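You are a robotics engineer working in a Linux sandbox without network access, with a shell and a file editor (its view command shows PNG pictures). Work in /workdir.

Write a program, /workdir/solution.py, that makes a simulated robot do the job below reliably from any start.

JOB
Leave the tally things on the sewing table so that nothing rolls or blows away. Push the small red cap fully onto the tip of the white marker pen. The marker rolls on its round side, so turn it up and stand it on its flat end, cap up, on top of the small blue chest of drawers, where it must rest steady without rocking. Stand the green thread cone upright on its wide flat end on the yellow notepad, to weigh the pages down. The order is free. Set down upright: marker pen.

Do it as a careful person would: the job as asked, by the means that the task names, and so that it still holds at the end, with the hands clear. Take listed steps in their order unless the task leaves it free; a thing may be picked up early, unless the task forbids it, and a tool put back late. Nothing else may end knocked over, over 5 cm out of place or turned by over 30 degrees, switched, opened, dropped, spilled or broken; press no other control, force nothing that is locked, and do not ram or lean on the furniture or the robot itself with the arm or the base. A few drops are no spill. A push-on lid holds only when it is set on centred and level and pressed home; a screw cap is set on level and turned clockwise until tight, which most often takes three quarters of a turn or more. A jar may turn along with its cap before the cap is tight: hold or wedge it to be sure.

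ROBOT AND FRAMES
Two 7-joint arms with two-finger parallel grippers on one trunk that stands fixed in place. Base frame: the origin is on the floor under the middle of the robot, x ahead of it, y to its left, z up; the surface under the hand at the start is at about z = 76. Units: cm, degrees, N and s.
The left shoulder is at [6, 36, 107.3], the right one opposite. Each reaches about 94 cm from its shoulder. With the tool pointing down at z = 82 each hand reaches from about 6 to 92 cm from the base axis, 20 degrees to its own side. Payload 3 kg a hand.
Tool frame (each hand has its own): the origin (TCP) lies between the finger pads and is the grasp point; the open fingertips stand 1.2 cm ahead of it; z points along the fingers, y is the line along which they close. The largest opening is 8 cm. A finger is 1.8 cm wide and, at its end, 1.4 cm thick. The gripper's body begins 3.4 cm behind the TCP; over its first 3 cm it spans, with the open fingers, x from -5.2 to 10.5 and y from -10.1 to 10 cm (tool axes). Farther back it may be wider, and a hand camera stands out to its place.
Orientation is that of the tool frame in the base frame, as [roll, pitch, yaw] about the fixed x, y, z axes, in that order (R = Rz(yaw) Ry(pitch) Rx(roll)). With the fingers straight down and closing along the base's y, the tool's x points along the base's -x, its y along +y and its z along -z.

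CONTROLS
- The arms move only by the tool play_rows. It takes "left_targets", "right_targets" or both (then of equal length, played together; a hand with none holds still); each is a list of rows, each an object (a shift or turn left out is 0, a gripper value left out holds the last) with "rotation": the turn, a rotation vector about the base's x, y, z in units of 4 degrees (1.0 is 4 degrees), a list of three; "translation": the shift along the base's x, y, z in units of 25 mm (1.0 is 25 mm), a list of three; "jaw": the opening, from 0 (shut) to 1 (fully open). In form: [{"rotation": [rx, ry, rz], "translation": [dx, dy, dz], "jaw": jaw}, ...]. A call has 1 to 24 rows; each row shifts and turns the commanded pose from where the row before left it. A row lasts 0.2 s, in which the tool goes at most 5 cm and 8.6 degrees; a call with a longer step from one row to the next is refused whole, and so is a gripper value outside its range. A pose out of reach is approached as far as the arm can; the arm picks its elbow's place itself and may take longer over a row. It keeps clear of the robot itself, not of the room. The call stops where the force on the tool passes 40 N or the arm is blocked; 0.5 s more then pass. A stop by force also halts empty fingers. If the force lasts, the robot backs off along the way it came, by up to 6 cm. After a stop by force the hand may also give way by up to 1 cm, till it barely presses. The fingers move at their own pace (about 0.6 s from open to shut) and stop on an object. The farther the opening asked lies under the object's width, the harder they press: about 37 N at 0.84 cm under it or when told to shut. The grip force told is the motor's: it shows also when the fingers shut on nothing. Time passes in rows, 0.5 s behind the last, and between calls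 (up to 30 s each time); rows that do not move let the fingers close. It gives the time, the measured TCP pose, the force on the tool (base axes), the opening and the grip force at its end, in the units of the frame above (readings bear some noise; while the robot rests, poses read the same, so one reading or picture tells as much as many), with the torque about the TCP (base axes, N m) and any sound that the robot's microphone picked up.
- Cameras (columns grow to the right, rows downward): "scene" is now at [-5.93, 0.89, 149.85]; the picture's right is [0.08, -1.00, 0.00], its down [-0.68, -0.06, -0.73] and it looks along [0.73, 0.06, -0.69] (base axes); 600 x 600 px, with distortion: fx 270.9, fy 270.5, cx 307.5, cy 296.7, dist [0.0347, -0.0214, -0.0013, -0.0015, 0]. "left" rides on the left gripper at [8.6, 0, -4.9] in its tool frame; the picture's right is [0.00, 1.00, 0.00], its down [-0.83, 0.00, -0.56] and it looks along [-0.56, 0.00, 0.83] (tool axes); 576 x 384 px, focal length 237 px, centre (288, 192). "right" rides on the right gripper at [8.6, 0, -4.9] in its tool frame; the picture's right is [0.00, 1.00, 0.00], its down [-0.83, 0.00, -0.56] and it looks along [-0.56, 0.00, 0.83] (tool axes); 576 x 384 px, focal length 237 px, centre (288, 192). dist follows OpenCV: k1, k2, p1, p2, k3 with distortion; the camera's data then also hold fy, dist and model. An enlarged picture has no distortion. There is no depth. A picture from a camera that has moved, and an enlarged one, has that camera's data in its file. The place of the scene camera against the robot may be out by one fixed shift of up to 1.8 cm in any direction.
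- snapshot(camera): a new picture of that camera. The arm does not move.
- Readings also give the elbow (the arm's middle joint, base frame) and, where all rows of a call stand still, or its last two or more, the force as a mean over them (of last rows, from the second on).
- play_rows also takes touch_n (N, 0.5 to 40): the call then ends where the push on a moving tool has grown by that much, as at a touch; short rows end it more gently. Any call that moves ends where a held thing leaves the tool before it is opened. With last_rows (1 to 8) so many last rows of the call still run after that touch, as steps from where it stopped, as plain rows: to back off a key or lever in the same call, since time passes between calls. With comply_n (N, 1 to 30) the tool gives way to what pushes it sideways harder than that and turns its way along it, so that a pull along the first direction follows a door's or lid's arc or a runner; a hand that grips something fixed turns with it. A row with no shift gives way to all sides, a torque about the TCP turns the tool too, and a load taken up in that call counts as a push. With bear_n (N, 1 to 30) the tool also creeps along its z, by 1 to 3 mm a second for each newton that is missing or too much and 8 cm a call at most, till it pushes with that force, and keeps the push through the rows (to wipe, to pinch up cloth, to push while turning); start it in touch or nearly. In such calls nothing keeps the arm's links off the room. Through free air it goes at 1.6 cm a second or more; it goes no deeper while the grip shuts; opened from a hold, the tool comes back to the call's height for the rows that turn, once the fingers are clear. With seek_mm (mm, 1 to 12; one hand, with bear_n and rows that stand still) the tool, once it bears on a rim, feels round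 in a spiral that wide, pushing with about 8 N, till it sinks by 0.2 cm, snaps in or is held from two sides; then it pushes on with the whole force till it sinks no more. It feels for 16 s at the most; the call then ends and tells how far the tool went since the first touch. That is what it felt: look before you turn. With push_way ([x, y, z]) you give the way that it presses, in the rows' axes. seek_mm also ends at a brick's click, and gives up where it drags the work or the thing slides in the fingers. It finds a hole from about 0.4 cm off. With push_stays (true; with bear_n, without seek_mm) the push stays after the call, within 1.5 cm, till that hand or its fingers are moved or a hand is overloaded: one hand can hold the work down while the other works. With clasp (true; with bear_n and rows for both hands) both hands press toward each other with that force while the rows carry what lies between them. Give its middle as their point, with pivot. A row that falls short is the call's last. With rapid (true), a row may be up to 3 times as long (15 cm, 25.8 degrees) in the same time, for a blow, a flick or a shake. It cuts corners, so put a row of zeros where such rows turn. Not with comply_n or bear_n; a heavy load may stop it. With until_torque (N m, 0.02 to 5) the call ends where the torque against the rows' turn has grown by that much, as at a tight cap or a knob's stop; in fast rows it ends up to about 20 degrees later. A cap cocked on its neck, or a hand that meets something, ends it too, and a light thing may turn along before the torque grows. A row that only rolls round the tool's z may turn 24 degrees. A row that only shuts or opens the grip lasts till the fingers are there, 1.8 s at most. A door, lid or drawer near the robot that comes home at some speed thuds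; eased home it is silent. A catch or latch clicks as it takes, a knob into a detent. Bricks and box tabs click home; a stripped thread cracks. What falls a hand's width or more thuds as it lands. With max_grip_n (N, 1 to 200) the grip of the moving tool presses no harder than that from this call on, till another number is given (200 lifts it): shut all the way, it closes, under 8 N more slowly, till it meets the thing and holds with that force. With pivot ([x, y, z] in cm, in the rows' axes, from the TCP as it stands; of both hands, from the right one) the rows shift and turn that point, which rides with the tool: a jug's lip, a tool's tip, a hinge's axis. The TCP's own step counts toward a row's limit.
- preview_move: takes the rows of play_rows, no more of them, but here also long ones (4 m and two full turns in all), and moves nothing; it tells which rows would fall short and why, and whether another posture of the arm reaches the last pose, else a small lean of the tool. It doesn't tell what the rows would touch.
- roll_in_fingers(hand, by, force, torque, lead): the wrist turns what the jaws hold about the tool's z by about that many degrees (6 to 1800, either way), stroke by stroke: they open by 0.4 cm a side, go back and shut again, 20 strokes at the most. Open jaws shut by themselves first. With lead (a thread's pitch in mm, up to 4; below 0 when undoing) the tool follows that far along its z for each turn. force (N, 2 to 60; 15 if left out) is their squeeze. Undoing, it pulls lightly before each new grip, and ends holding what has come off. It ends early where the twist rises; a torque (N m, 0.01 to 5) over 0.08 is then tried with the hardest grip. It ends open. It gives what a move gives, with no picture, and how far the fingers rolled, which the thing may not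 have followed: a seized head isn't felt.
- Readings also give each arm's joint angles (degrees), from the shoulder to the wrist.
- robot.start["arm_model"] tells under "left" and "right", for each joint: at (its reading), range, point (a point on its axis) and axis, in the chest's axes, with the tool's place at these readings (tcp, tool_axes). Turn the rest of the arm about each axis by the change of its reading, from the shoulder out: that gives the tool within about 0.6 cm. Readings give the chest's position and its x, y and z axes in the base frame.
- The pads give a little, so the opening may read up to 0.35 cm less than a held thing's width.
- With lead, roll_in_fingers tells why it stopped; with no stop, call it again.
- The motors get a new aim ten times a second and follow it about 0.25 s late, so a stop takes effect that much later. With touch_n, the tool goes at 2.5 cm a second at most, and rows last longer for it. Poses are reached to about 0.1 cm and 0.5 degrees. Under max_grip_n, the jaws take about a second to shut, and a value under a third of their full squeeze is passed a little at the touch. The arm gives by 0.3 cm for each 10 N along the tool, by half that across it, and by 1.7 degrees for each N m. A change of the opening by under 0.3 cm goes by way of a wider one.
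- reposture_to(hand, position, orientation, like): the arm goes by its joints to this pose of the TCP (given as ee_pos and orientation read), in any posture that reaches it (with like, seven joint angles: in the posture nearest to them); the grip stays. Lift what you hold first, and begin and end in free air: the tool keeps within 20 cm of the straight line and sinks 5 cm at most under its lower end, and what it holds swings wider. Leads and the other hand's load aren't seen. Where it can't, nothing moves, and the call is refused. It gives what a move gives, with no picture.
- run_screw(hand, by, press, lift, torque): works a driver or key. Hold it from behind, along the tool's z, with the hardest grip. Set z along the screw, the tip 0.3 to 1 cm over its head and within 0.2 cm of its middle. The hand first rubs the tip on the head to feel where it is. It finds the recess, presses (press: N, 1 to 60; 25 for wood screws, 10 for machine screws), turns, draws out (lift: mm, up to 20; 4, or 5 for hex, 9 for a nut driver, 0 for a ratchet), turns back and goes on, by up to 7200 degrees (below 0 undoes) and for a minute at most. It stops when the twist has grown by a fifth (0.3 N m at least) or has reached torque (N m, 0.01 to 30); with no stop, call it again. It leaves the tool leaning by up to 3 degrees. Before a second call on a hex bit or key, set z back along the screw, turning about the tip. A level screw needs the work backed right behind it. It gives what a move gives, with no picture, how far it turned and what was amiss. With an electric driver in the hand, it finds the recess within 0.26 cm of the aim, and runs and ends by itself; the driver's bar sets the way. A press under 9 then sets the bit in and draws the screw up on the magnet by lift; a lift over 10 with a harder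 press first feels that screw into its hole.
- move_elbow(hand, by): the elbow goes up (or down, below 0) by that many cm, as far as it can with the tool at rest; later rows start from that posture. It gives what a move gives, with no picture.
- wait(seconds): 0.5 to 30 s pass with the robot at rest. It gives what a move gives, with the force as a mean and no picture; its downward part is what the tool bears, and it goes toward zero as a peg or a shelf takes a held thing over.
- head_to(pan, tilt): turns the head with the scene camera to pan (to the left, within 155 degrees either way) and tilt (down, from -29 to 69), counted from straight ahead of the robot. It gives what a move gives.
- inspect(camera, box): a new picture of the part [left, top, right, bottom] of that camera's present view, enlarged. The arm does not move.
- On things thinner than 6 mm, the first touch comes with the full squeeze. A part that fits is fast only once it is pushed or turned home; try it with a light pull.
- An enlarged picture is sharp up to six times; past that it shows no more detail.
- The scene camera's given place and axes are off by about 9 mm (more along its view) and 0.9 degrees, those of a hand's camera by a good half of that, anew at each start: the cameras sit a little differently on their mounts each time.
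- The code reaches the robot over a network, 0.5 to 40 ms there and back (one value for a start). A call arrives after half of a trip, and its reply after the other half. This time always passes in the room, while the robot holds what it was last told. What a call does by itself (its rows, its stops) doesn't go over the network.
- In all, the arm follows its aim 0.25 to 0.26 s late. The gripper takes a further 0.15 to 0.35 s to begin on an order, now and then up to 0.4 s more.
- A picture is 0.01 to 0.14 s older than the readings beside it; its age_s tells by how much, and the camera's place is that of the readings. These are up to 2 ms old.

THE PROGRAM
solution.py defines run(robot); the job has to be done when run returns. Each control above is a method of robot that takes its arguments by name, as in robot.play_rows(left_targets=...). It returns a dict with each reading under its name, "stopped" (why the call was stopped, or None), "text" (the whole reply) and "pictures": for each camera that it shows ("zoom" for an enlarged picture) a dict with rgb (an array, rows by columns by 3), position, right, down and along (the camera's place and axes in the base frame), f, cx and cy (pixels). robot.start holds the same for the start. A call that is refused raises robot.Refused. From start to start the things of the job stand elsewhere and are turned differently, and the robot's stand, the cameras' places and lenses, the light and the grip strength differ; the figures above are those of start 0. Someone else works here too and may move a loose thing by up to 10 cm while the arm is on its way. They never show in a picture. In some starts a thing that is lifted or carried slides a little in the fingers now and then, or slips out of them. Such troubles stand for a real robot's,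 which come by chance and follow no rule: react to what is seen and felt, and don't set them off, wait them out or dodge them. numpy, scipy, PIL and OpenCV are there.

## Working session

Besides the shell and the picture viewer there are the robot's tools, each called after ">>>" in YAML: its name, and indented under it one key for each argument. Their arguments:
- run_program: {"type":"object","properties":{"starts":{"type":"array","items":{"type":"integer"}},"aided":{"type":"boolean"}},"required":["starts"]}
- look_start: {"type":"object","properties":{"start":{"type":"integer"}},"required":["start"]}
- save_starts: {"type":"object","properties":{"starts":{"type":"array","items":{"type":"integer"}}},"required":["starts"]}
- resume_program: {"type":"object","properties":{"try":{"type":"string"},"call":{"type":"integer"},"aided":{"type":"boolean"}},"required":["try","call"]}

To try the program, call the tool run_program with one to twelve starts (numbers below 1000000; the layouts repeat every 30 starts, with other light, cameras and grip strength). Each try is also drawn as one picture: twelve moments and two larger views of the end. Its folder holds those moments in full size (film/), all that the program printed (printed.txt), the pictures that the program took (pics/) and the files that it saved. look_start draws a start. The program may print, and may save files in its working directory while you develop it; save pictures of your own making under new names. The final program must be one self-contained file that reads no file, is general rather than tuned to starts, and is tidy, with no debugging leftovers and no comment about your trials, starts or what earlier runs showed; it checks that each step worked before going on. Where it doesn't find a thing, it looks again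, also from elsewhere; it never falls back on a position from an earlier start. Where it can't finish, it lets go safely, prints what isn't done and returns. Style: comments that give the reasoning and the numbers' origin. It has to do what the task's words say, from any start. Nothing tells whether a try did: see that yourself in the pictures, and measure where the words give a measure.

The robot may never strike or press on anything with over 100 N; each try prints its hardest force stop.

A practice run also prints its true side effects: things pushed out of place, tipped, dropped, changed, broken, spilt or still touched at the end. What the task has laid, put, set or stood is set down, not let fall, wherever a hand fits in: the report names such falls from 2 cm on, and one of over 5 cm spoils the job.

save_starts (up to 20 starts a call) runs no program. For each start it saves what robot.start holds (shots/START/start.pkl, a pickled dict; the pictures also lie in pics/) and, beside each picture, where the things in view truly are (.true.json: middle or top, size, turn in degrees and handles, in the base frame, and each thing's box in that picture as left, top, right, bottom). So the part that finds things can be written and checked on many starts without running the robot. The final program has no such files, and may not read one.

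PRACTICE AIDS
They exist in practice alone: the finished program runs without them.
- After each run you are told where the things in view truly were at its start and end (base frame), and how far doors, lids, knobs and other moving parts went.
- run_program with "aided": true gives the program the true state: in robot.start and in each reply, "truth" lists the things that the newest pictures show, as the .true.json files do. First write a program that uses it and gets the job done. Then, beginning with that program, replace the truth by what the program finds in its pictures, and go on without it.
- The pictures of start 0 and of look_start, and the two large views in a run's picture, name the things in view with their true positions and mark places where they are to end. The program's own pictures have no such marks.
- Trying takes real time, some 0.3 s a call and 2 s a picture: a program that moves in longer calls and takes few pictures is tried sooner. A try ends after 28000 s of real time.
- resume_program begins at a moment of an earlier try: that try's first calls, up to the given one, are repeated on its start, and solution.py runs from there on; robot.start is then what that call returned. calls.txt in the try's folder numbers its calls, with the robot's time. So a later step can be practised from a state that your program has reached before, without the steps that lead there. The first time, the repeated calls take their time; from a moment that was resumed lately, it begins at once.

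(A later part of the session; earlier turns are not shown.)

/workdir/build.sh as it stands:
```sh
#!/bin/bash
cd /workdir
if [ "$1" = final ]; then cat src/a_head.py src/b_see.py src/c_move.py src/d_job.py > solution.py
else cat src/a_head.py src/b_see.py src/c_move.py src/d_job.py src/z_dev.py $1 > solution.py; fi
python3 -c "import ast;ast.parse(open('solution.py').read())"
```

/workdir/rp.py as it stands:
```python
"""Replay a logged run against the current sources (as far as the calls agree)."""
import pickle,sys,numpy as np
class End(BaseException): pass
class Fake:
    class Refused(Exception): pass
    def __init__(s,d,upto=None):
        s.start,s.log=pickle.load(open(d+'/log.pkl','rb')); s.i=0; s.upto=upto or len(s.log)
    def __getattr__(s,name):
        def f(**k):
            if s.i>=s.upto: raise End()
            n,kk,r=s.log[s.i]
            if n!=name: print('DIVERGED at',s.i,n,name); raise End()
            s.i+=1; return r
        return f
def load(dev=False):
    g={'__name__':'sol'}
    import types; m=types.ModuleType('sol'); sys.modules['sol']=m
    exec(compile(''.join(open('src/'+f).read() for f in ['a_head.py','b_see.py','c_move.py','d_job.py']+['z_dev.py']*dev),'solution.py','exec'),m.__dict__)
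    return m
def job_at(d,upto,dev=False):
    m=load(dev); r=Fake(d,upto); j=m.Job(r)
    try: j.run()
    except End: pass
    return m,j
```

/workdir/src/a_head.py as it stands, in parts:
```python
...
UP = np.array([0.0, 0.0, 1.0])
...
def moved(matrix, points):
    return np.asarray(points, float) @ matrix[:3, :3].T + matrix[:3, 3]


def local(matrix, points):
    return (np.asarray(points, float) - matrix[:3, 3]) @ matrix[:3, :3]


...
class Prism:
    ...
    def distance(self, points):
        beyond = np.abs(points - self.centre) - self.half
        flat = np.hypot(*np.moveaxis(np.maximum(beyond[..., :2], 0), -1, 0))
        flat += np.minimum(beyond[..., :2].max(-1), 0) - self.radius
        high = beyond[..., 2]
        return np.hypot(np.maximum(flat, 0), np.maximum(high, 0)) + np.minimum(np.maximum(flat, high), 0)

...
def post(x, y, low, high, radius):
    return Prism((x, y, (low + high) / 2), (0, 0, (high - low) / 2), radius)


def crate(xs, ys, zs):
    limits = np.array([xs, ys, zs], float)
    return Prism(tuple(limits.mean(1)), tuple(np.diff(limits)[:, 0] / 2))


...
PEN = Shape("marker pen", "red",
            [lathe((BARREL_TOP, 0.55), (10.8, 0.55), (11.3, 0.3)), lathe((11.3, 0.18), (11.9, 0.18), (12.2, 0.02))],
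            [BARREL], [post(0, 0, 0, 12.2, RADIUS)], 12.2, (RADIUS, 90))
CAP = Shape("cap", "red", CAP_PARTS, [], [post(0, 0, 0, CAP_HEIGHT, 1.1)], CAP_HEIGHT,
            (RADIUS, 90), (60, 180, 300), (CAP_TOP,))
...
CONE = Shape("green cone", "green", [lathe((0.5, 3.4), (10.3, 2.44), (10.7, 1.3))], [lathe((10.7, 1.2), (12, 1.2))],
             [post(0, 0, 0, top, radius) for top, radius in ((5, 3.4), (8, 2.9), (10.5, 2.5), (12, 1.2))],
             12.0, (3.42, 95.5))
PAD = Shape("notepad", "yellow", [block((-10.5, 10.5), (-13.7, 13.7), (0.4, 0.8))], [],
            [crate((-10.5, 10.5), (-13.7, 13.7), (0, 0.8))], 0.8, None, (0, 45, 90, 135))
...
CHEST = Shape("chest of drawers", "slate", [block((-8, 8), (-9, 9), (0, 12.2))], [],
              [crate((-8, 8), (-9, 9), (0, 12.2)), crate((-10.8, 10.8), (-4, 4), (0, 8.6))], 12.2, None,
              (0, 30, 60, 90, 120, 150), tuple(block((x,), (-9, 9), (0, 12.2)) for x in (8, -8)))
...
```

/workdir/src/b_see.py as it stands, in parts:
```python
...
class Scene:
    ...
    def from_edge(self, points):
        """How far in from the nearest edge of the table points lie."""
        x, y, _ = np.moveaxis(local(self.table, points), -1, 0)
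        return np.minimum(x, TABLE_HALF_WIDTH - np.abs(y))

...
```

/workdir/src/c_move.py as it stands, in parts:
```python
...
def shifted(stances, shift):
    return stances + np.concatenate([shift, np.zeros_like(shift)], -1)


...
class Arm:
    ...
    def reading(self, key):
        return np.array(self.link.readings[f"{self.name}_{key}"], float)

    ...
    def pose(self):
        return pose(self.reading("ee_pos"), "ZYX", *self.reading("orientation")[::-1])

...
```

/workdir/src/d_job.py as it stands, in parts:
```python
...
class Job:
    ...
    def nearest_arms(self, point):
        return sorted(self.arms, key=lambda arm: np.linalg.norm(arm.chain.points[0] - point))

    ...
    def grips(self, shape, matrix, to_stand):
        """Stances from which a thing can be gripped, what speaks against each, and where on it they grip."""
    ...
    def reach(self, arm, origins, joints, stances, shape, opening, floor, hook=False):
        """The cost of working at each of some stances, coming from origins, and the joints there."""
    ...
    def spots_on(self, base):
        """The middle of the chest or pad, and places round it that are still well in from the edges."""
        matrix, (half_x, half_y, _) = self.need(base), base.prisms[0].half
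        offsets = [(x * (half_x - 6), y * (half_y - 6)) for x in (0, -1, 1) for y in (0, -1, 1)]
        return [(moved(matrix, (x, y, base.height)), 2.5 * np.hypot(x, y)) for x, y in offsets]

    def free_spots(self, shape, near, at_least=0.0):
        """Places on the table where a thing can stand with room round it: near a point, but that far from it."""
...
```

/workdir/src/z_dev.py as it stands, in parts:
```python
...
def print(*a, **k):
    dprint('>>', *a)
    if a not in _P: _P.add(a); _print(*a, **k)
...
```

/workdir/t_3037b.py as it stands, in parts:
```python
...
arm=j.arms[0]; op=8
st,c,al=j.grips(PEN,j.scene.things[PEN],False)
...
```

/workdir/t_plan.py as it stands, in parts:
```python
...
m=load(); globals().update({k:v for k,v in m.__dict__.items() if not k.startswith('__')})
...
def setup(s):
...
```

```bash
cd /workdir && sleep 120; cat /tmp/a.txt /tmp/b.txt | tail -8; kill -- -$(cat /tmp/bash_jobs.1000/b51ebaf4a30b/pid); export OMP_NUM_THREADS=1; python3 t_3037b.py | head -20
cat > t_far.py <<'EOF'
"""pens that have rolled far: is a grip free with an axial / vertical approach?"""
from t_plan import *
TRUE=[post(14,-4,0,53,0.7),post(14,-4,0,2,2.0),crate((35,90),(13,27),(0,25)),crate((43,73),(-10.5,-5),(0,7))]
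back=m.drawn_back
def up(st,d): return shifted(st,np.zeros_like(st[...,:3])+UP*d)
res=Counter()
for s in map(int,sys.argv[1:]):
  rng=np.random.default_rng(s)
  j=setup(s); th=j.scene.things; sc=j.scene; mid=moved(th[PEN],PEN.middle); spot=j.free_spots(PEN,mid)[0][0]
  th[CONE]=pose(j.spots_on(PAD)[0][0]); a,b=moved(th[PEN],UP*6),spot; sh=PEN
  obs=[(sc.table,TRUE),(th[CHEST],CHEST.prisms),(th[PAD],PAD.prisms),(th[CAP],CAP.prisms)]
  k=0
  while k<3:
    p=a+(b-a)*rng.uniform(); d=rng.uniform(0,360); far=10+rng.exponential(15); h=d+90*rng.choice([-1,1])+rng.normal(0,15)
    def M(t):
        q=moved(pose(p,'Z',d),(t,0,0)); return pose((q[0],q[1],76.9),'ZY',h,90)@pose(-UP*sh.height/2)
    def free(t):
        pts=moved(M(t),np.outer(np.linspace(0,sh.height,9),UP))
        return min(pr.distance(local(X,pts)).min() for X,prs in obs for pr in prs)>0.9
    if not free(0): continue
    t=0
    while t<far and free(t+.2): t+=.2
    if t<far: t=max(t-rng.exponential(1.5),0)
    q=moved(M(t),UP*sh.height/2)
    if sc.from_edge(q)<1: res['off']+=1; continue
    k+=1; th[PEN]=M(t); st,c,al=j.grips(PEN,th[PEN],False); st=st[np.isfinite(c)]; out=[]
    for f in (back,up):
        m.drawn_back=f
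        out.append(min((j.reach(arm,arm.aim,arm.reading('joint angles'),st,PEN,8.0,76)[0]+c[np.isfinite(c)]).min() for arm in j.nearest_arms(q)[:1+(local(sc.table,q)[1]<10)]))
    m.drawn_back=back; res[tuple(np.isfinite(out).tolist())]+=1
    if max(out)>45: print(s,np.round(local(sc.table,q)[:2]),'h%.0f'%h,np.round(out),flush=True)
print(res)
EOF
(timeout 430 python3 t_far.py $(seq 0 2 29) > /tmp/a.txt 2>&1 & timeout 430 python3 t_far.py $(seq 1 2 29) > /tmp/b.txt 2>&1; wait); cat /tmp/a.txt /tmp/b.txt
```

```text
200 14 cap gap 4.8 at [14, 25] h109 chest [19, 11] 52 pen 5
245 17 cap gap 3.0 at [19, 25] h139 chest [25, 11] -14 pen 7
254 18 cap gap 2.8 at [18, 26] h79 chest [30, 18] -87 pen 7
267 19 cap gap 3.3 at [17, 27] h132 chest [20, 13] 75 pen 5
287 20 cap gap 3.3 at [18, 22] h77 chest [27, 10] 84 pen 7
309 22 cap gap 1.0 at [13, 24] h62 chest [19, 13] -15 pen 8
339 24 cap gap 3.4 at [17, 32] h45 chest [29, 24] -27 pen 10
107 7 pen gap 1.5 at [22, 23] h160 chest [28, 32] -19
[  85.6    3.6   77.7 -169.     0.    30. ] room [0.9] hover [-1.6] up [0.9] fore 6.1 mar 20 q4 42 miss2 0.0
[ 85.4   2.1  77.7  -4.    0.  -25. ] room [0.5] hover [-1.1] up [0.5] fore 3.8 mar 19 q4 40 miss2 0.0
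[  85.7    3.3   77.7 -169.     0.    30. ] room [0.8] hover [-1.7] up [0.8] fore 5.8 mar 19 q4 40 miss2 0.0
[ 85.3   2.1  77.7  11.    0.  -25. ] room [1.2] hover [-1.4] up [1.5] fore 2.5 mar 15 q4 30 miss2 0.0
[  85.7    3.5   77.7 -169.     0.    30. ] room [0.9] hover [-1.7] up [0.9] fore 6.0 mar 19 q4 41 miss2 0.0
[ 85.6   1.9  77.7  -4.    0.  -25. ] room [0.6] hover [-1.1] up [0.6] fore 3.5 mar 16 q4 34 miss2 0.0
[  85.3    3.1   77.7 -169.     0.    30. ] room [0.9] hover [-2.1] up [1.] fore 5.8 mar 20 q4 42 miss2 0.0
4 [18. 21.] h434 [inf inf]
6 [15. 24.] h383 [56. 76.]
12 [16. 25.] h275 [69. 97.]
12 [19. 21.] h-34 [inf inf]
14 [ 9. 24.] h380 [58. 66.]
14 [14. 21.] h237 [inf inf]
16 [22.  2.] h212 [inf inf]
18 [19. 11.] h91 [ inf 131.]
20 [20. 21.] h196 [111. 134.]
24 [18. 15.] h136 [59. 81.]
24 [17. 21.] h456 [inf inf]
28 [17. 26.] h413 [46. 91.]
Counter({(True, True): 39, 'off': 36, (False, False): 5, (False, True): 1})
3 [11. 22.] h260 [60. 67.]
7 [ 27. -18.] h356 [68. 63.]
9 [18. 25.] h394 [120. 136.]
9 [19. 26.] h405 [79. 96.]
13 [12. 25.] h213 [41. 46.]
15 [16. 17.] h434 [79. 75.]
15 [16. 18.] h427 [66. 73.]
17 [18. 24.] h409 [35. 53.]
25 [15. 28.] h90 [inf inf]
27 [11. 20.] h304 [43. 48.]
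27 [16. 20.] h-73 [inf inf]
Counter({(True, True): 43, 'off': 28, (False, False): 2})
```

```bash
cd /workdir && ./build.sh final && awk 'length>120{print FILENAME": "FNR": "length}' solution.py; grep -n 'DEV\|INJECT\|open(\|pickle\|truth' solution.py; python3 -m pyflakes solution.py 2>&1 | head; wc -l solution.py; cp -r src src_bak13; cp solution.py solution_run053.py; df -h /workdir | tail -1
```

```text
python3.13: No module named pyflakes
1725 solution.py
/dev/vda        252G  5.9G   76G   8% /
```

>>> run_program:
  starts: [3074,3048,3049,3050,3051,3052,3053,3054,3055,3056,3057,3058]

```text
start 3074: the program ran to its end; ended at 330 s after 198 calls; force stops 0; side effects: none; picture: runs/053_start3074/film.png
truly, at the start (base frame, cm): marker pen middle [18.3, 69.1, 76.9], turned 169.0 degrees; small parts chest middle [38.7, 61.9, 82.1], turned -128.0 degrees; green thread cone middle [58.3, 23.3, 82.0], turned -122.0 degrees; tally pad middle [76.5, 42.9, 76.4], turned -21.0 degrees; speed dial middle [46.2, 86.6, 103.7], turned to 0.0 degrees (shut -90.0, open 90.0); handwheel middle [45.1, 79.7, 96.2], turned to 0.0 degrees (shut 0.0, open 360.0); marker cap middle [23.5, 58.6, 78.3], turned -135.0 degrees
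truly, at the end (base frame, cm): marker pen middle [38.6, 61.7, 94.3], turned -10.0 degrees; small parts chest middle [38.7, 61.9, 82.1], turned -128.0 degrees; green thread cone middle [76.4, 41.8, 82.8], turned -130.0 degrees; tally pad middle [76.5, 42.9, 76.4], turned -21.0 degrees; marker cap middle [38.7, 61.6, 99.3], turned -158.0 degrees; speed dial middle [46.2, 86.6, 103.7], turned to 0.0 degrees (shut -90.0, open 90.0); handwheel middle [45.1, 79.7, 96.2], turned to 0.0 degrees (shut 0.0, open 360.0)
truly, parts that move: speed dial turns from -90 (shut) to 90 (open) degrees: 0 at the start, 0 to 0 on the way, 0 at the end; handwheel turns from 0 (shut) to 360 (open) degrees: 0 at the start, 0 to 0 on the way, 0 at the end; upper parts drawer slides from 0 (shut) to 110 (open) mm: 0 at the start, 0 to 0 on the way, 0 at the end; lower parts drawer slides from 0 (shut) to 110 (open) mm: 0 at the start, 0 to 0 on the way, 0 at the end; power switch turns from -40 (shut) to 40 (open) degrees: 40 at the start, 40 to 40 on the way, 40 at the end; stitch length dial turns from -105 (shut) to 105 (open) degrees: -15 at the start, -15 to -15 on the way, -15 at the end; bobbin winder latch turns from -35 (shut) to 10 (open) degrees: -35 at the start, -35 to -35 on the way, -35 at the end; reverse lever turns from 0 (shut) to 25 (open) degrees: -0 at the start, -0 to -0 on the way, -0 at the end
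Setback: the marker pen has been moved.
Setback: no hand can take the marker pen where it has to go.
Setback: the green cone slid to the fingertips.
Done.

start 3048: the program ran to its end; ended at 191 s after 126 calls; force stops 0; side effects: none; picture: runs/053_start3048/film.png
truly, at the start (base frame, cm): marker pen middle [61.9, 30.9, 76.9], turned 124.0 degrees; small parts chest middle [81.8, 18.2, 82.1], turned -87.0 degrees; green thread cone middle [59.0, -28.0, 82.0], turned 91.0 degrees; tally pad middle [79.0, -21.3, 76.4], turned 1.0 degrees; red thread cone middle [73.5, -4.0, 89.0], turned 180.0 degrees; marker cap middle [58.0, 19.8, 78.3], turned 180.0 degrees; handwheel middle [88.3, 19.5, 96.2], turned to 0.0 degrees (shut 0.0, open 360.0); upper parts drawer middle [81.8, 17.4, 83.7], slid to 0.0 (shut 0.0, open 11.0); bobbin winder latch middle [93.3, 16.9, 102.0], turned to -35.0 degrees (shut -35.0, open 10.0)
truly, at the end (base frame, cm): marker pen middle [81.0, 18.4, 94.3], turned -98.0 degrees; small parts chest middle [81.8, 18.2, 82.1], turned -87.0 degrees; green thread cone middle [78.9, -22.2, 82.8], turned 46.0 degrees; tally pad middle [79.0, -21.3, 76.4], turned 1.0 degrees; red thread cone middle [73.5, -4.0, 89.0], turned 180.0 degrees; marker cap middle [81.1, 18.4, 99.3], turned -90.0 degrees; handwheel middle [88.3, 19.5, 96.2], turned to 0.0 degrees (shut 0.0, open 360.0); speed dial middle [93.9, 23.5, 103.7], turned to 0.0 degrees (shut -90.0, open 90.0)
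truly, parts that move: handwheel turns from 0 (shut) to 360 (open) degrees: 0 at the start, 0 to 0 on the way, 0 at the end; upper parts drawer slides from 0 (shut) to 110 (open) mm: 0 at the start, 0 to 0 on the way, 0 at the end; bobbin winder latch turns from -35 (shut) to 10 (open) degrees: -35 at the start, -35 to -35 on the way, -35 at the end; lower parts drawer slides from 0 (shut) to 110 (open) mm: 0 at the start, 0 to 0 on the way, 0 at the end; bobbin winder spindle turns from 0 (shut) to 360 (open) degrees: 0 at the start, 0 to 0 on the way, 0 at the end; reverse lever turns from 0 (shut) to 25 (open) degrees: -0 at the start, -0 to -0 on the way, -0 at the end; stitch length dial turns from -105 (shut) to 105 (open) degrees: -15 at the start, -15 to -15 on the way, -15 at the end; needle lamp switch turns from -40 (shut) to 40 (open) degrees: -40 at the start, -40 to -40 on the way, -40 at the end
Done.

start 3049: the program ran to its end; ended at 194 s after 129 calls; force stops 0; side effects: none; picture: runs/053_start3049/film.png
truly, at the start (base frame, cm): marker pen middle [61.9, 25.9, 76.9], turned 124.0 degrees; small parts chest middle [71.9, 7.6, 82.1], turned -106.0 degrees; green thread cone middle [56.6, -20.9, 82.0], turned -180.0 degrees; tally pad middle [78.5, -31.8, 76.4], turned -160.0 degrees; marker cap middle [58.0, 14.8, 78.3], turned 180.0 degrees; upper parts drawer middle [71.7, 6.9, 83.7], slid to 0.0 (shut 0.0, open 11.0); red thread cone middle [73.5, -9.0, 89.0], turned 180.0 degrees; handwheel middle [88.3, 14.5, 96.2], turned to 0.0 degrees (shut 0.0, open 360.0); lower parts drawer middle [71.7, 6.9, 77.9], slid to 0.0 (shut 0.0, open 11.0); stitch length dial middle [96.5, 20.6, 92.8], turned to -15.0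 degrees (shut -105.0, open 105.0); reverse lever middle [96.3, 21.0, 86.8], turned to -0.0 degrees (shut 0.0, open 25.0)
truly, at the end (base frame, cm): marker pen middle [71.8, 7.4, 94.3], turned -112.0 degrees; small parts chest middle [71.9, 7.6, 82.1], turned -106.0 degrees; green thread cone middle [77.8, -30.3, 82.8], turned 155.0 degrees; tally pad middle [78.5, -31.8, 76.4], turned -160.0 degrees; marker cap middle [71.7, 7.3, 99.3], turned 166.0 degrees; upper parts drawer middle [71.7, 6.9, 83.7], slid to 0.0 (shut 0.0, open 11.0); red thread cone middle [73.5, -9.0, 89.0], turned 180.0 degrees; handwheel middle [88.3, 14.5, 96.2], turned to 0.0 degrees (shut 0.0, open 360.0); lower parts drawer middle [71.7, 6.9, 77.9], slid to -0.0 (shut 0.0, open 11.0); bobbin winder latch middle [93.3, 11.9, 102.0], turned to -35.0 degrees (shut -35.0, open 10.0); stitch length dial middle [96.5, 20.6, 92.8], turned to -15.0 degrees (shut -105.0, open 105.0); reverse lever middle [96.3, 21.0, 86.8], turned to -0.0 degrees (shut 0.0, open 25.0)
truly, parts that move: upper parts drawer slides from 0 (shut) to 110 (open) mm: 0 at the start, 0 to 0 on the way, 0 at the end; handwheel turns from 0 (shut) to 360 (open) degrees: 0 at the start, 0 to 0 on the way, 0 at the end; lower parts drawer slides from 0 (shut) to 110 (open) mm: 0 at the start, 0 to 0 on the way, -0 at the end; stitch length dial turns from -105 (shut) to 105 (open) degrees: -15 at the start, -15 to -15 on the way, -15 at the end; reverse lever turns from 0 (shut) to 25 (open) degrees: -0 at the start, -0 to -0 on the way, -0 at the end; bobbin winder latch turns from -35 (shut) to 10 (open) degrees: -35 at the start, -35 to -35 on the way, -35 at the end
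Done.

start 3050: the program ran to its end; ended at 300 s after 176 calls; force stops 0; side effects: none; picture: runs/053_start3050/film.png
truly, at the start (base frame, cm): marker pen middle [61.9, 35.9, 76.9], turned 124.0 degrees; small parts chest middle [79.1, 14.9, 82.1], turned 84.0 degrees; green thread cone middle [56.1, -12.8, 82.0], turned -30.0 degrees; tally pad middle [92.0, -22.2, 76.4], turned -85.0 degrees; marker cap middle [58.0, 24.8, 78.3], turned 180.0 degrees; handwheel middle [88.3, 24.5, 96.2], turned to 0.0 degrees (shut 0.0, open 360.0); upper parts drawer middle [79.2, 15.6, 83.7], slid to 0.0 (shut 0.0, open 11.0); bobbin winder latch middle [93.3, 21.9, 102.0], turned to -35.0 degrees (shut -35.0, open 10.0); red thread cone middle [73.5, 1.0, 89.0], turned 180.0 degrees; lower parts drawer middle [79.2, 15.6, 77.9], slid to 0.0 (shut 0.0, open 11.0); stitch length dial middle [96.5, 30.6, 92.8], turned to -15.0 degrees (shut -105.0, open 105.0); reverse lever middle [96.3, 31.0, 86.8], turned to -0.0 degrees (shut 0.0, open 25.0)
truly, at the end (base frame, cm): marker pen middle [79.0, 15.3, 94.3], turned -41.0 degrees; small parts chest middle [79.1, 14.9, 82.1], turned 84.0 degrees; green thread cone middle [90.7, -22.9, 82.8], turned -105.0 degrees; tally pad middle [92.0, -22.2, 76.4], turned -85.0 degrees; marker cap middle [79.1, 15.3, 99.3], turned -105.0 degrees; handwheel middle [88.3, 24.5, 96.2], turned to 0.0 degrees (shut 0.0, open 360.0); upper parts drawer middle [79.2, 15.6, 83.7], slid to 0.0 (shut 0.0, open 11.0); bobbin winder latch middle [93.3, 21.9, 102.0], turned to -35.0 degrees (shut -35.0, open 10.0); red thread cone middle [73.5, 1.0, 89.0], turned 180.0 degrees; lower parts drawer middle [79.2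, 15.6, 77.9], slid to 0.0 (shut 0.0, open 11.0); stitch length dial middle [96.5, 30.6, 92.8], turned to -15.0 degrees (shut -105.0, open 105.0); reverse lever middle [96.3, 31.0, 86.8], turned to -0.0 degrees (shut 0.0, open 25.0)
truly, parts that move: handwheel turns from 0 (shut) to 360 (open) degrees: 0 at the start, 0 to 0 on the way, 0 at the end; upper parts drawer slides from 0 (shut) to 110 (open) mm: 0 at the start, 0 to 0 on the way, 0 at the end; bobbin winder latch turns from -35 (shut) to 10 (open) degrees: -35 at the start, -35 to -35 on the way, -35 at the end; lower parts drawer slides from 0 (shut) to 110 (open) mm: 0 at the start, 0 to 0 on the way, 0 at the end; stitch length dial turns from -105 (shut) to 105 (open) degrees: -15 at the start, -15 to -15 on the way, -15 at the end; reverse lever turns from 0 (shut) to 25 (open) degrees: -0 at the start, -0 to -0 on the way, -0 at the end; needle lamp switch turns from -40 (shut) to 40 (open) degrees: -40 at the start, -40 to -40 on the way, -40 at the end; speed dial turns from -90 (shut) to 90 (open) degrees: 0 at the start, 0 to 0 on the way, 0 at the end
Setback: the marker pen has been moved.
Setback: no hand can take the marker pen where it has to go.
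Done.

start 3051: the program ran to its end; ended at 188 s after 126 calls; force stops 0; side effects: none; picture: runs/053_start3051/film.png
truly, at the start (base frame, cm): marker pen middle [61.9, 30.9, 76.9], turned 124.0 degrees; small parts chest middle [79.3, 12.4, 82.1], turned 120.0 degrees; green thread cone middle [59.4, -34.6, 82.0], turned -171.0 degrees; tally pad middle [81.4, -25.8, 76.4], turned -86.0 degrees; marker cap middle [58.0, 19.8, 78.3], turned 180.0 degrees; upper parts drawer middle [78.9, 13.0, 83.7], slid to 0.0 (shut 0.0, open 11.0); handwheel middle [88.3, 19.5, 96.2], turned to 0.0 degrees (shut 0.0, open 360.0); red thread cone middle [73.5, -4.0, 89.0], turned 180.0 degrees; lower parts drawer middle [78.9, 13.0, 77.9], slid to 0.0 (shut 0.0, open 11.0); bobbin winder latch middle [93.3, 16.9, 102.0], turned to -35.0 degrees (shut -35.0, open 10.0); stitch length dial middle [96.5, 25.6, 92.8], turned to -15.0 degrees (shut -105.0, open 105.0)
truly, at the end (base frame, cm): marker pen middle [79.5, 12.6, 94.3], turned -71.0 degrees; small parts chest middle [79.3, 12.4, 82.1], turned 120.0 degrees; green thread cone middle [79.9, -26.1, 82.8], turned 159.0 degrees; tally pad middle [81.4, -25.8, 76.4], turned -86.0 degrees; marker cap middle [79.7, 12.5, 99.3], turned -104.0 degrees; upper parts drawer middle [78.9, 13.0, 83.7], slid to 0.0 (shut 0.0, open 11.0); handwheel middle [88.3, 19.5, 96.2], turned to 0.0 degrees (shut 0.0, open 360.0); red thread cone middle [73.5, -4.0, 89.0], turned 180.0 degrees; lower parts drawer middle [78.9, 13.0, 77.9], slid to 0.0 (shut 0.0, open 11.0); bobbin winder latch middle [93.3, 16.9, 102.0], turned to -35.0 degrees (shut -35.0, open 10.0); stitch length dial middle [96.5, 25.6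, 92.8], turned to -15.0 degrees (shut -105.0, open 105.0)
truly, parts that move: upper parts drawer slides from 0 (shut) to 110 (open) mm: 0 at the start, 0 to 0 on the way, 0 at the end; handwheel turns from 0 (shut) to 360 (open) degrees: 0 at the start, 0 to 0 on the way, 0 at the end; lower parts drawer slides from 0 (shut) to 110 (open) mm: 0 at the start, 0 to 0 on the way, 0 at the end; bobbin winder latch turns from -35 (shut) to 10 (open) degrees: -35 at the start, -35 to -35 on the way, -35 at the end; stitch length dial turns from -105 (shut) to 105 (open) degrees: -15 at the start, -15 to -15 on the way, -15 at the end; reverse lever turns from 0 (shut) to 25 (open) degrees: -0 at the start, -0 to -0 on the way, -0 at the end; speed dial turns from -90 (shut) to 90 (open) degrees: 0 at the start, 0 to 0 on the way, 0 at the end
Done.

start 3052: the program ran to its end; ended at 607 s after 392 calls; force stops 0; side effects: none; picture: runs/053_start3052/film.png
truly, at the start (base frame, cm): marker pen middle [61.9, 30.9, 76.9], turned 124.0 degrees; small parts chest middle [71.1, 12.9, 82.1], turned 165.0 degrees; green thread cone middle [57.4, -26.6, 82.0], turned 175.0 degrees; tally pad middle [96.3, -30.5, 76.4], turned 89.0 degrees; marker cap middle [58.0, 19.8, 78.3], turned 180.0 degrees; upper parts drawer middle [70.4, 13.1, 83.7], slid to 0.0 (shut 0.0, open 11.0); red thread cone middle [73.5, -4.0, 89.0], turned 180.0 degrees; handwheel middle [88.3, 19.5, 96.2], turned to 0.0 degrees (shut 0.0, open 360.0); lower parts drawer middle [70.4, 13.1, 77.9], slid to 0.0 (shut 0.0, open 11.0); bobbin winder latch middle [93.3, 16.9, 102.0], turned to -35.0 degrees (shut -35.0, open 10.0); stitch length dial middle [96.5, 25.6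, 92.8], turned to -15.0 degrees (shut -105.0, open 105.0); reverse lever middle [96.3, 26.0, 86.8], turned to -0.0 degrees (shut 0.0, open 25.0)
truly, at the end (base frame, cm): marker pen middle [71.0, 12.7, 94.3], turned 89.0 degrees; small parts chest middle [71.1, 12.9, 82.1], turned 165.0 degrees; green thread cone middle [96.7, -30.7, 82.8], turned 93.0 degrees; tally pad middle [96.3, -30.5, 76.4], turned 89.0 degrees; marker cap middle [70.9, 12.5, 99.3], turned 161.0 degrees; upper parts drawer middle [70.4, 13.1, 83.7], slid to 0.0 (shut 0.0, open 11.0); red thread cone middle [73.5, -4.0, 89.0], turned 180.0 degrees; handwheel middle [88.3, 19.5, 96.2], turned to 0.0 degrees (shut 0.0, open 360.0); lower parts drawer middle [70.4, 13.1, 77.9], slid to 0.0 (shut 0.0, open 11.0); bobbin winder latch middle [93.3, 16.9, 102.0], turned to -35.0 degrees (shut -35.0, open 10.0); stitch length dial middle [96.5, 25.6, 92.8], turned to -15.0 degrees (shut -105.0, open 105.0); reverse lever middle [96.3, 26.0, 86.8], turned to -0.0 degrees (shut 0.0, open 25.0)
truly, parts that move: upper parts drawer slides from 0 (shut) to 110 (open) mm: 0 at the start, 0 to 0 on the way, 0 at the end; handwheel turns from 0 (shut) to 360 (open) degrees: 0 at the start, 0 to 0 on the way, 0 at the end; lower parts drawer slides from 0 (shut) to 110 (open) mm: 0 at the start, 0 to 0 on the way, 0 at the end; bobbin winder latch turns from -35 (shut) to 10 (open) degrees: -35 at the start, -35 to -35 on the way, -35 at the end; stitch length dial turns from -105 (shut) to 105 (open) degrees: -15 at the start, -15 to -15 on the way, -15 at the end; reverse lever turns from 0 (shut) to 25 (open) degrees: -0 at the start, -0 to -0 on the way, -0 at the end; power switch turns from -40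 (shut) to 40 (open) degrees: 40 at the start, 40 to 40 on the way, 40 at the end
Setback: the green cone slid to the fingertips.
Setback: the marker pen has been moved.
Setback: no hand can take the marker pen where it has to go.
Setback: the cap is no longer in the fingers.
Setback: the cap is no longer in the fingers.
Setback: the cap is no longer in the fingers.
Setback: the marker pen is out of sight, and a search needs empty hands.
Setback: the marker pen is out of sight, and a search needs empty hands.
Done.

start 3053: the program ran to its end; ended at 190 s after 124 calls; force stops 0; side effects: none; picture: runs/053_start3053/film.png
truly, at the start (base frame, cm): marker pen middle [66.9, 25.9, 76.9], turned 124.0 degrees; small parts chest middle [82.0, 7.5, 82.1], turned -53.0 degrees; green thread cone middle [64.0, -31.4, 82.0], turned 22.0 degrees; tally pad middle [85.9, -34.0, 76.4], turned 87.0 degrees; marker cap middle [63.0, 14.8, 78.3], turned 180.0 degrees; red thread cone middle [78.5, -9.0, 89.0], turned 180.0 degrees; handwheel middle [93.3, 14.5, 96.2], turned to 0.0 degrees (shut 0.0, open 360.0)
truly, at the end (base frame, cm): marker pen middle [81.8, 8.5, 94.3], turned -91.0 degrees; small parts chest middle [82.0, 7.5, 82.1], turned -53.0 degrees; green thread cone middle [87.5, -33.5, 82.8], turned -23.0 degrees; tally pad middle [85.9, -34.0, 76.4], turned 87.0 degrees; marker cap middle [82.0, 8.4, 99.3], turned -126.0 degrees; red thread cone middle [78.5, -9.0, 89.0], turned 180.0 degrees; handwheel middle [93.3, 14.5, 96.2], turned to 0.0 degrees (shut 0.0, open 360.0)
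truly, parts that move: handwheel turns from 0 (shut) to 360 (open) degrees: 0 at the start, 0 to 0 on the way, 0 at the end; lower parts drawer slides from 0 (shut) to 110 (open) mm: 0 at the start, 0 to 0 on the way, 0 at the end; upper parts drawer slides from 0 (shut) to 110 (open) mm: 0 at the start, 0 to 0 on the way, 0 at the end; stitch length dial turns from -105 (shut) to 105 (open) degrees: -15 at the start, -15 to -15 on the way, -15 at the end; reverse lever turns from 0 (shut) to 25 (open) degrees: -0 at the start, -0 to -0 on the way, -0 at the end; speed dial turns from -90 (shut) to 90 (open) degrees: 0 at the start, 0 to 0 on the way, 0 at the end
Done.

start 3054: the program ran to its end; ended at 309 s after 211 calls; force stops 0; side effects: none; picture: runs/053_start3054/film.png
truly, at the start (base frame, cm): marker pen middle [61.8, 30.9, 76.9], turned 124.0 degrees; small parts chest middle [81.3, 24.4, 82.1], turned 153.0 degrees; green thread cone middle [57.0, -34.8, 82.0], turned -105.0 degrees; tally pad middle [77.0, -24.8, 76.4], turned -16.0 degrees; red thread cone middle [73.5, -4.0, 89.0], turned -180.0 degrees; marker cap middle [58.0, 19.8, 78.3], turned -180.0 degrees; handwheel middle [88.3, 19.5, 96.2], turned to 0.0 degrees (shut 0.0, open 360.0); upper parts drawer middle [80.6, 24.7, 83.7], slid to 0.0 (shut 0.0, open 11.0)
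truly, at the end (base frame, cm): marker pen middle [81.3, 24.6, 94.3], turned -50.0 degrees; small parts chest middle [81.3, 24.4, 82.1], turned 153.0 degrees; green thread cone middle [76.8, -26.1, 82.8], turned -135.0 degrees; tally pad middle [77.0, -24.8, 76.4], turned -16.0 degrees; marker cap middle [81.1, 24.6, 99.3], turned 113.0 degrees; red thread cone middle [73.5, -4.0, 89.0], turned -180.0 degrees; handwheel middle [88.3, 19.5, 96.2], turned to 0.0 degrees (shut 0.0, open 360.0); upper parts drawer middle [80.6, 24.7, 83.7], slid to 0.0 (shut 0.0, open 11.0)
truly, parts that move: handwheel turns from 0 (shut) to 360 (open) degrees: 0 at the start, 0 to 0 on the way, 0 at the end; upper parts drawer slides from 0 (shut) to 110 (open) mm: 0 at the start, 0 to 0 on the way, 0 at the end; lower parts drawer slides from 0 (shut) to 110 (open) mm: 0 at the start, 0 to 0 on the way, 0 at the end; reverse lever turns from 0 (shut) to 25 (open) degrees: -0 at the start, -0 to -0 on the way, -0 at the end; stitch length dial turns from -105 (shut) to 105 (open) degrees: -15 at the start, -15 to -15 on the way, -15 at the end; bobbin winder latch turns from -35 (shut) to 10 (open) degrees: -35 at the start, -35 to -35 on the way, -35 at the end; power switch turns from -40 (shut) to 40 (open) degrees: 40 at the start, 40 to 40 on the way, 40 at the end; speed dial turns from -90 (shut) to 90 (open) degrees: 0 at the start, 0 to 0 on the way, 0 at the end
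Setback: the marker pen is out of sight, and a search needs empty hands.
Done.

start 3055: the program ran to its end; ended at 207 s after 136 calls; force stops 0; side effects: none; picture: runs/053_start3055/film.png
truly, at the start (base frame, cm): marker pen middle [66.9, 30.9, 76.9], turned 124.0 degrees; small parts chest middle [85.1, 29.2, 82.1], turned -170.0 degrees; green thread cone middle [62.2, -28.8, 82.0], turned -103.0 degrees; tally pad middle [83.0, -26.0, 76.4], turned -90.0 degrees; red thread cone middle [78.5, -4.0, 89.0], turned 180.0 degrees; marker cap middle [63.0, 19.8, 78.3], turned 180.0 degrees; upper parts drawer middle [84.4, 29.0, 83.7], slid to 0.0 (shut 0.0, open 11.0); handwheel middle [93.3, 19.5, 96.2], turned to 0.0 degrees (shut 0.0, open 360.0); lower parts drawer middle [84.4, 29.0, 77.9], slid to 0.0 (shut 0.0, open 11.0); bobbin winder latch middle [98.3, 16.8, 102.0], turned to -35.0 degrees (shut -35.0, open 10.0)
truly, at the end (base frame, cm): marker pen middle [84.7, 29.3, 94.3], turned 116.0 degrees; small parts chest middle [85.1, 29.2, 82.1], turned -170.0 degrees; green thread cone middle [82.1, -25.8, 82.8], turned -164.0 degrees; tally pad middle [83.0, -26.0, 76.4], turned -90.0 degrees; red thread cone middle [78.5, -4.0, 89.0], turned 180.0 degrees; marker cap middle [84.5, 29.3, 99.3], turned 105.0 degrees; upper parts drawer middle [84.4, 29.0, 83.7], slid to 0.0 (shut 0.0, open 11.0); handwheel middle [93.3, 19.5, 96.2], turned to 0.0 degrees (shut 0.0, open 360.0); speed dial middle [98.9, 23.5, 103.7], turned to 0.0 degrees (shut -90.0, open 90.0); lower parts drawer middle [84.4, 29.0, 77.9], slid to 0.0 (shut 0.0, open 11.0); bobbin winder latch middle [98.3, 16.8, 102.0], turned to -35.0 degrees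 (shut -35.0, open 10.0)
truly, parts that move: upper parts drawer slides from 0 (shut) to 110 (open) mm: 0 at the start, 0 to 0 on the way, 0 at the end; handwheel turns from 0 (shut) to 360 (open) degrees: 0 at the start, 0 to 0 on the way, 0 at the end; lower parts drawer slides from 0 (shut) to 110 (open) mm: 0 at the start, 0 to 0 on the way, 0 at the end; bobbin winder latch turns from -35 (shut) to 10 (open) degrees: -35 at the start, -35 to -35 on the way, -35 at the end; reverse lever turns from 0 (shut) to 25 (open) degrees: -0 at the start, -0 to -0 on the way, -0 at the end; stitch length dial turns from -105 (shut) to 105 (open) degrees: -15 at the start, -15 to -15 on the way, -15 at the end; power switch turns from -40 (shut) to 40 (open) degrees: 40 at the start, 40 to 40 on the way, 40 at the end; speed dial turns from -90 (shut) to 90 (open) degrees: 0 at the start, 0 to 0 on the way, 0 at the end
Done.

start 3056: the program ran to its end; ended at 211 s after 135 calls; force stops 0; side effects: none; picture: runs/053_start3056/film.png
truly, at the start (base frame, cm): marker pen middle [66.9, 35.9, 76.9], turned 124.0 degrees; small parts chest middle [83.5, 15.7, 82.1], turned 98.0 degrees; green thread cone middle [61.6, -9.2, 82.0], turned 38.0 degrees; tally pad middle [82.2, -23.4, 76.4], turned -174.0 degrees; red thread cone middle [78.5, 1.0, 89.0], turned 180.0 degrees; marker cap middle [63.0, 24.8, 78.3], turned 180.0 degrees
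truly, at the end (base frame, cm): marker pen middle [83.1, 15.8, 94.3], turned -72.0 degrees; small parts chest middle [83.5, 15.7, 82.1], turned 98.0 degrees; green thread cone middle [82.4, -22.6, 82.8], turned 7.0 degrees; tally pad middle [82.2, -23.4, 76.4], turned -174.0 degrees; red thread cone middle [78.5, 1.0, 89.0], turned 180.0 degrees; marker cap middle [83.3, 15.7, 99.3], turned -105.0 degrees
truly, parts that move: upper parts drawer slides from 0 (shut) to 110 (open) mm: 0 at the start, 0 to 0 on the way, 0 at the end; lower parts drawer slides from 0 (shut) to 110 (open) mm: 0 at the start, 0 to 0 on the way, 0 at the end; handwheel turns from 0 (shut) to 360 (open) degrees: 0 at the start, 0 to 0 on the way, 0 at the end; reverse lever turns from 0 (shut) to 25 (open) degrees: -0 at the start, -0 to -0 on the way, -0 at the end; bobbin winder latch turns from -35 (shut) to 10 (open) degrees: -35 at the start, -35 to -35 on the way, -35 at the end; bobbin winder spindle turns from 0 (shut) to 360 (open) degrees: 0 at the start, 0 to 0 on the way, 0 at the end; stitch length dial turns from -105 (shut) to 105 (open) degrees: -15 at the start, -15 to -15 on the way, -15 at the end; power switch turns from -40 (shut) to 40 (open) degrees: 40 at the start, 40 to 40 on the way, 40 at the end
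Done.

start 3057: the program ran to its end; ended at 208 s after 138 calls; force stops 0; side effects: none; picture: runs/053_start3057/film.png
truly, at the start (base frame, cm): marker pen middle [61.9, 30.9, 76.9], turned 124.0 degrees; small parts chest middle [78.4, 25.6, 82.1], turned -90.0 degrees; green thread cone middle [62.3, -14.0, 82.0], turned -26.0 degrees; tally pad middle [79.9, -20.4, 76.4], turned 3.0 degrees; marker cap middle [58.0, 19.8, 78.3], turned 180.0 degrees; upper parts drawer middle [78.4, 24.8, 83.7], slid to 0.0 (shut 0.0, open 11.0); handwheel middle [88.3, 19.5, 96.2], turned to 0.0 degrees (shut 0.0, open 360.0); lower parts drawer middle [78.4, 24.8, 77.9], slid to 0.0 (shut 0.0, open 11.0); red thread cone middle [73.5, -4.0, 89.0], turned 180.0 degrees; bobbin winder latch middle [93.3, 16.9, 102.0], turned to -35.0 degrees (shut -35.0, open 10.0); stitch length dial middle [96.5, 25.6, 92.8], turned to -15.0 degrees (shut -105.0, open 105.0); bobbin winder spindle middle [96.5, 17.4, 101.4], turned to 0.0 degrees (shut 0.0, open 360.0); reverse lever middle [96.3, 26.0, 86.8], turned to -0.0 degrees (shut 0.0, open 25.0)
truly, at the end (base frame, cm): marker pen middle [78.7, 25.8, 94.3], turned 111.0 degrees; small parts chest middle [78.4, 25.6, 82.1], turned -90.0 degrees; green thread cone middle [79.7, -21.4, 82.8], turned -55.0 degrees; tally pad middle [79.9, -20.4, 76.4], turned 3.0 degrees; marker cap middle [78.5, 25.7, 99.3], turned 122.0 degrees; upper parts drawer middle [78.4, 24.8, 83.7], slid to 0.0 (shut 0.0, open 11.0); handwheel middle [88.3, 19.5, 96.2], turned to 0.0 degrees (shut 0.0, open 360.0); lower parts drawer middle [78.4, 24.8, 77.9], slid to 0.0 (shut 0.0, open 11.0); red thread cone middle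 [73.5, -4.0, 89.0], turned 180.0 degrees; bobbin winder latch middle [93.3, 16.9, 102.0], turned to -35.0 degrees (shut -35.0, open 10.0); bobbin winder spindle middle [96.5, 17.4, 101.4], turned to 0.0 degrees (shut 0.0, open 360.0); stitch length dial middle [96.5, 25.6, 92.8], turned to -15.0 degrees (shut -105.0, open 105.0); reverse lever middle [96.3, 26.0, 86.8], turned to -0.0 degrees (shut 0.0, open 25.0)
truly, parts that move: upper parts drawer slides from 0 (shut) to 110 (open) mm: 0 at the start, 0 to 0 on the way, 0 at the end; handwheel turns from 0 (shut) to 360 (open) degrees: 0 at the start, 0 to 0 on the way, 0 at the end; lower parts drawer slides from 0 (shut) to 110 (open) mm: 0 at the start, 0 to 0 on the way, 0 at the end; bobbin winder latch turns from -35 (shut) to 10 (open) degrees: -35 at the start, -35 to -35 on the way, -35 at the end; stitch length dial turns from -105 (shut) to 105 (open) degrees: -15 at the start, -15 to -15 on the way, -15 at the end; bobbin winder spindle turns from 0 (shut) to 360 (open) degrees: 0 at the start, 0 to 0 on the way, 0 at the end; reverse lever turns from 0 (shut) to 25 (open) degrees: -0 at the start, -0 to -0 on the way, -0 at the end
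Done.

start 3058: the program ran to its end; ended at 193 s after 126 calls; force stops 0; side effects: none; picture: runs/053_start3058/film.png
truly, at the start (base frame, cm): marker pen middle [61.9, 30.9, 76.9], turned 124.0 degrees; small parts chest middle [77.3, 14.7, 82.1], turned -88.0 degrees; green thread cone middle [55.8, -32.6, 82.0], turned -38.0 degrees; tally pad middle [73.4, -26.1, 76.4], turned -176.0 degrees; marker cap middle [58.0, 19.8, 78.3], turned 180.0 degrees; red thread cone middle [73.5, -4.0, 89.0], turned 180.0 degrees; handwheel middle [88.3, 19.5, 96.2], turned to 0.0 degrees (shut 0.0, open 360.0); upper parts drawer middle [77.3, 13.9, 83.7], slid to 0.0 (shut 0.0, open 11.0); bobbin winder latch middle [93.3, 16.9, 102.0], turned to -35.0 degrees (shut -35.0, open 10.0); lower parts drawer middle [77.3, 13.9, 77.9], slid to 0.0 (shut 0.0, open 11.0); bobbin winder spindle middle [96.5, 17.4, 101.4], turned to 0.0 degrees (shut 0.0, open 360.0)
truly, at the end (base frame, cm): marker pen middle [77.7, 14.2, 94.3], turned -173.0 degrees; small parts chest middle [77.3, 14.7, 82.1], turned -88.0 degrees; green thread cone middle [73.5, -25.4, 82.8], turned -83.0 degrees; tally pad middle [73.4, -26.1, 76.4], turned -176.0 degrees; marker cap middle [77.5, 14.1, 99.3], turned 130.0 degrees; red thread cone middle [73.5, -4.0, 89.0], turned 180.0 degrees; handwheel middle [88.3, 19.5, 96.2], turned to 0.0 degrees (shut 0.0, open 360.0); upper parts drawer middle [77.3, 13.9, 83.7], slid to 0.0 (shut 0.0, open 11.0); speed dial middle [93.9, 23.5, 103.7], turned to 0.0 degrees (shut -90.0, open 90.0); bobbin winder latch middle [93.3, 16.9, 102.0], turned to -35.0 degrees (shut -35.0, open 10.0)
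truly, parts that move: handwheel turns from 0 (shut) to 360 (open) degrees: 0 at the start, 0 to 0 on the way, 0 at the end; upper parts drawer slides from 0 (shut) to 110 (open) mm: 0 at the start, 0 to 0 on the way, 0 at the end; bobbin winder latch turns from -35 (shut) to 10 (open) degrees: -35 at the start, -35 to -35 on the way, -35 at the end; lower parts drawer slides from 0 (shut) to 110 (open) mm: 0 at the start, 0 to 0 on the way, -0 at the end; bobbin winder spindle turns from 0 (shut) to 360 (open) degrees: 0 at the start, 0 to 0 on the way, 0 at the end; reverse lever turns from 0 (shut) to 25 (open) degrees: -0 at the start, -0 to -0 on the way, -0 at the end; stitch length dial turns from -105 (shut) to 105 (open) degrees: -15 at the start, -15 to -15 on the way, -15 at the end; needle lamp switch turns from -40 (shut) to 40 (open) degrees: -40 at the start, -40 to -40 on the way, -40 at the end
Done.
```

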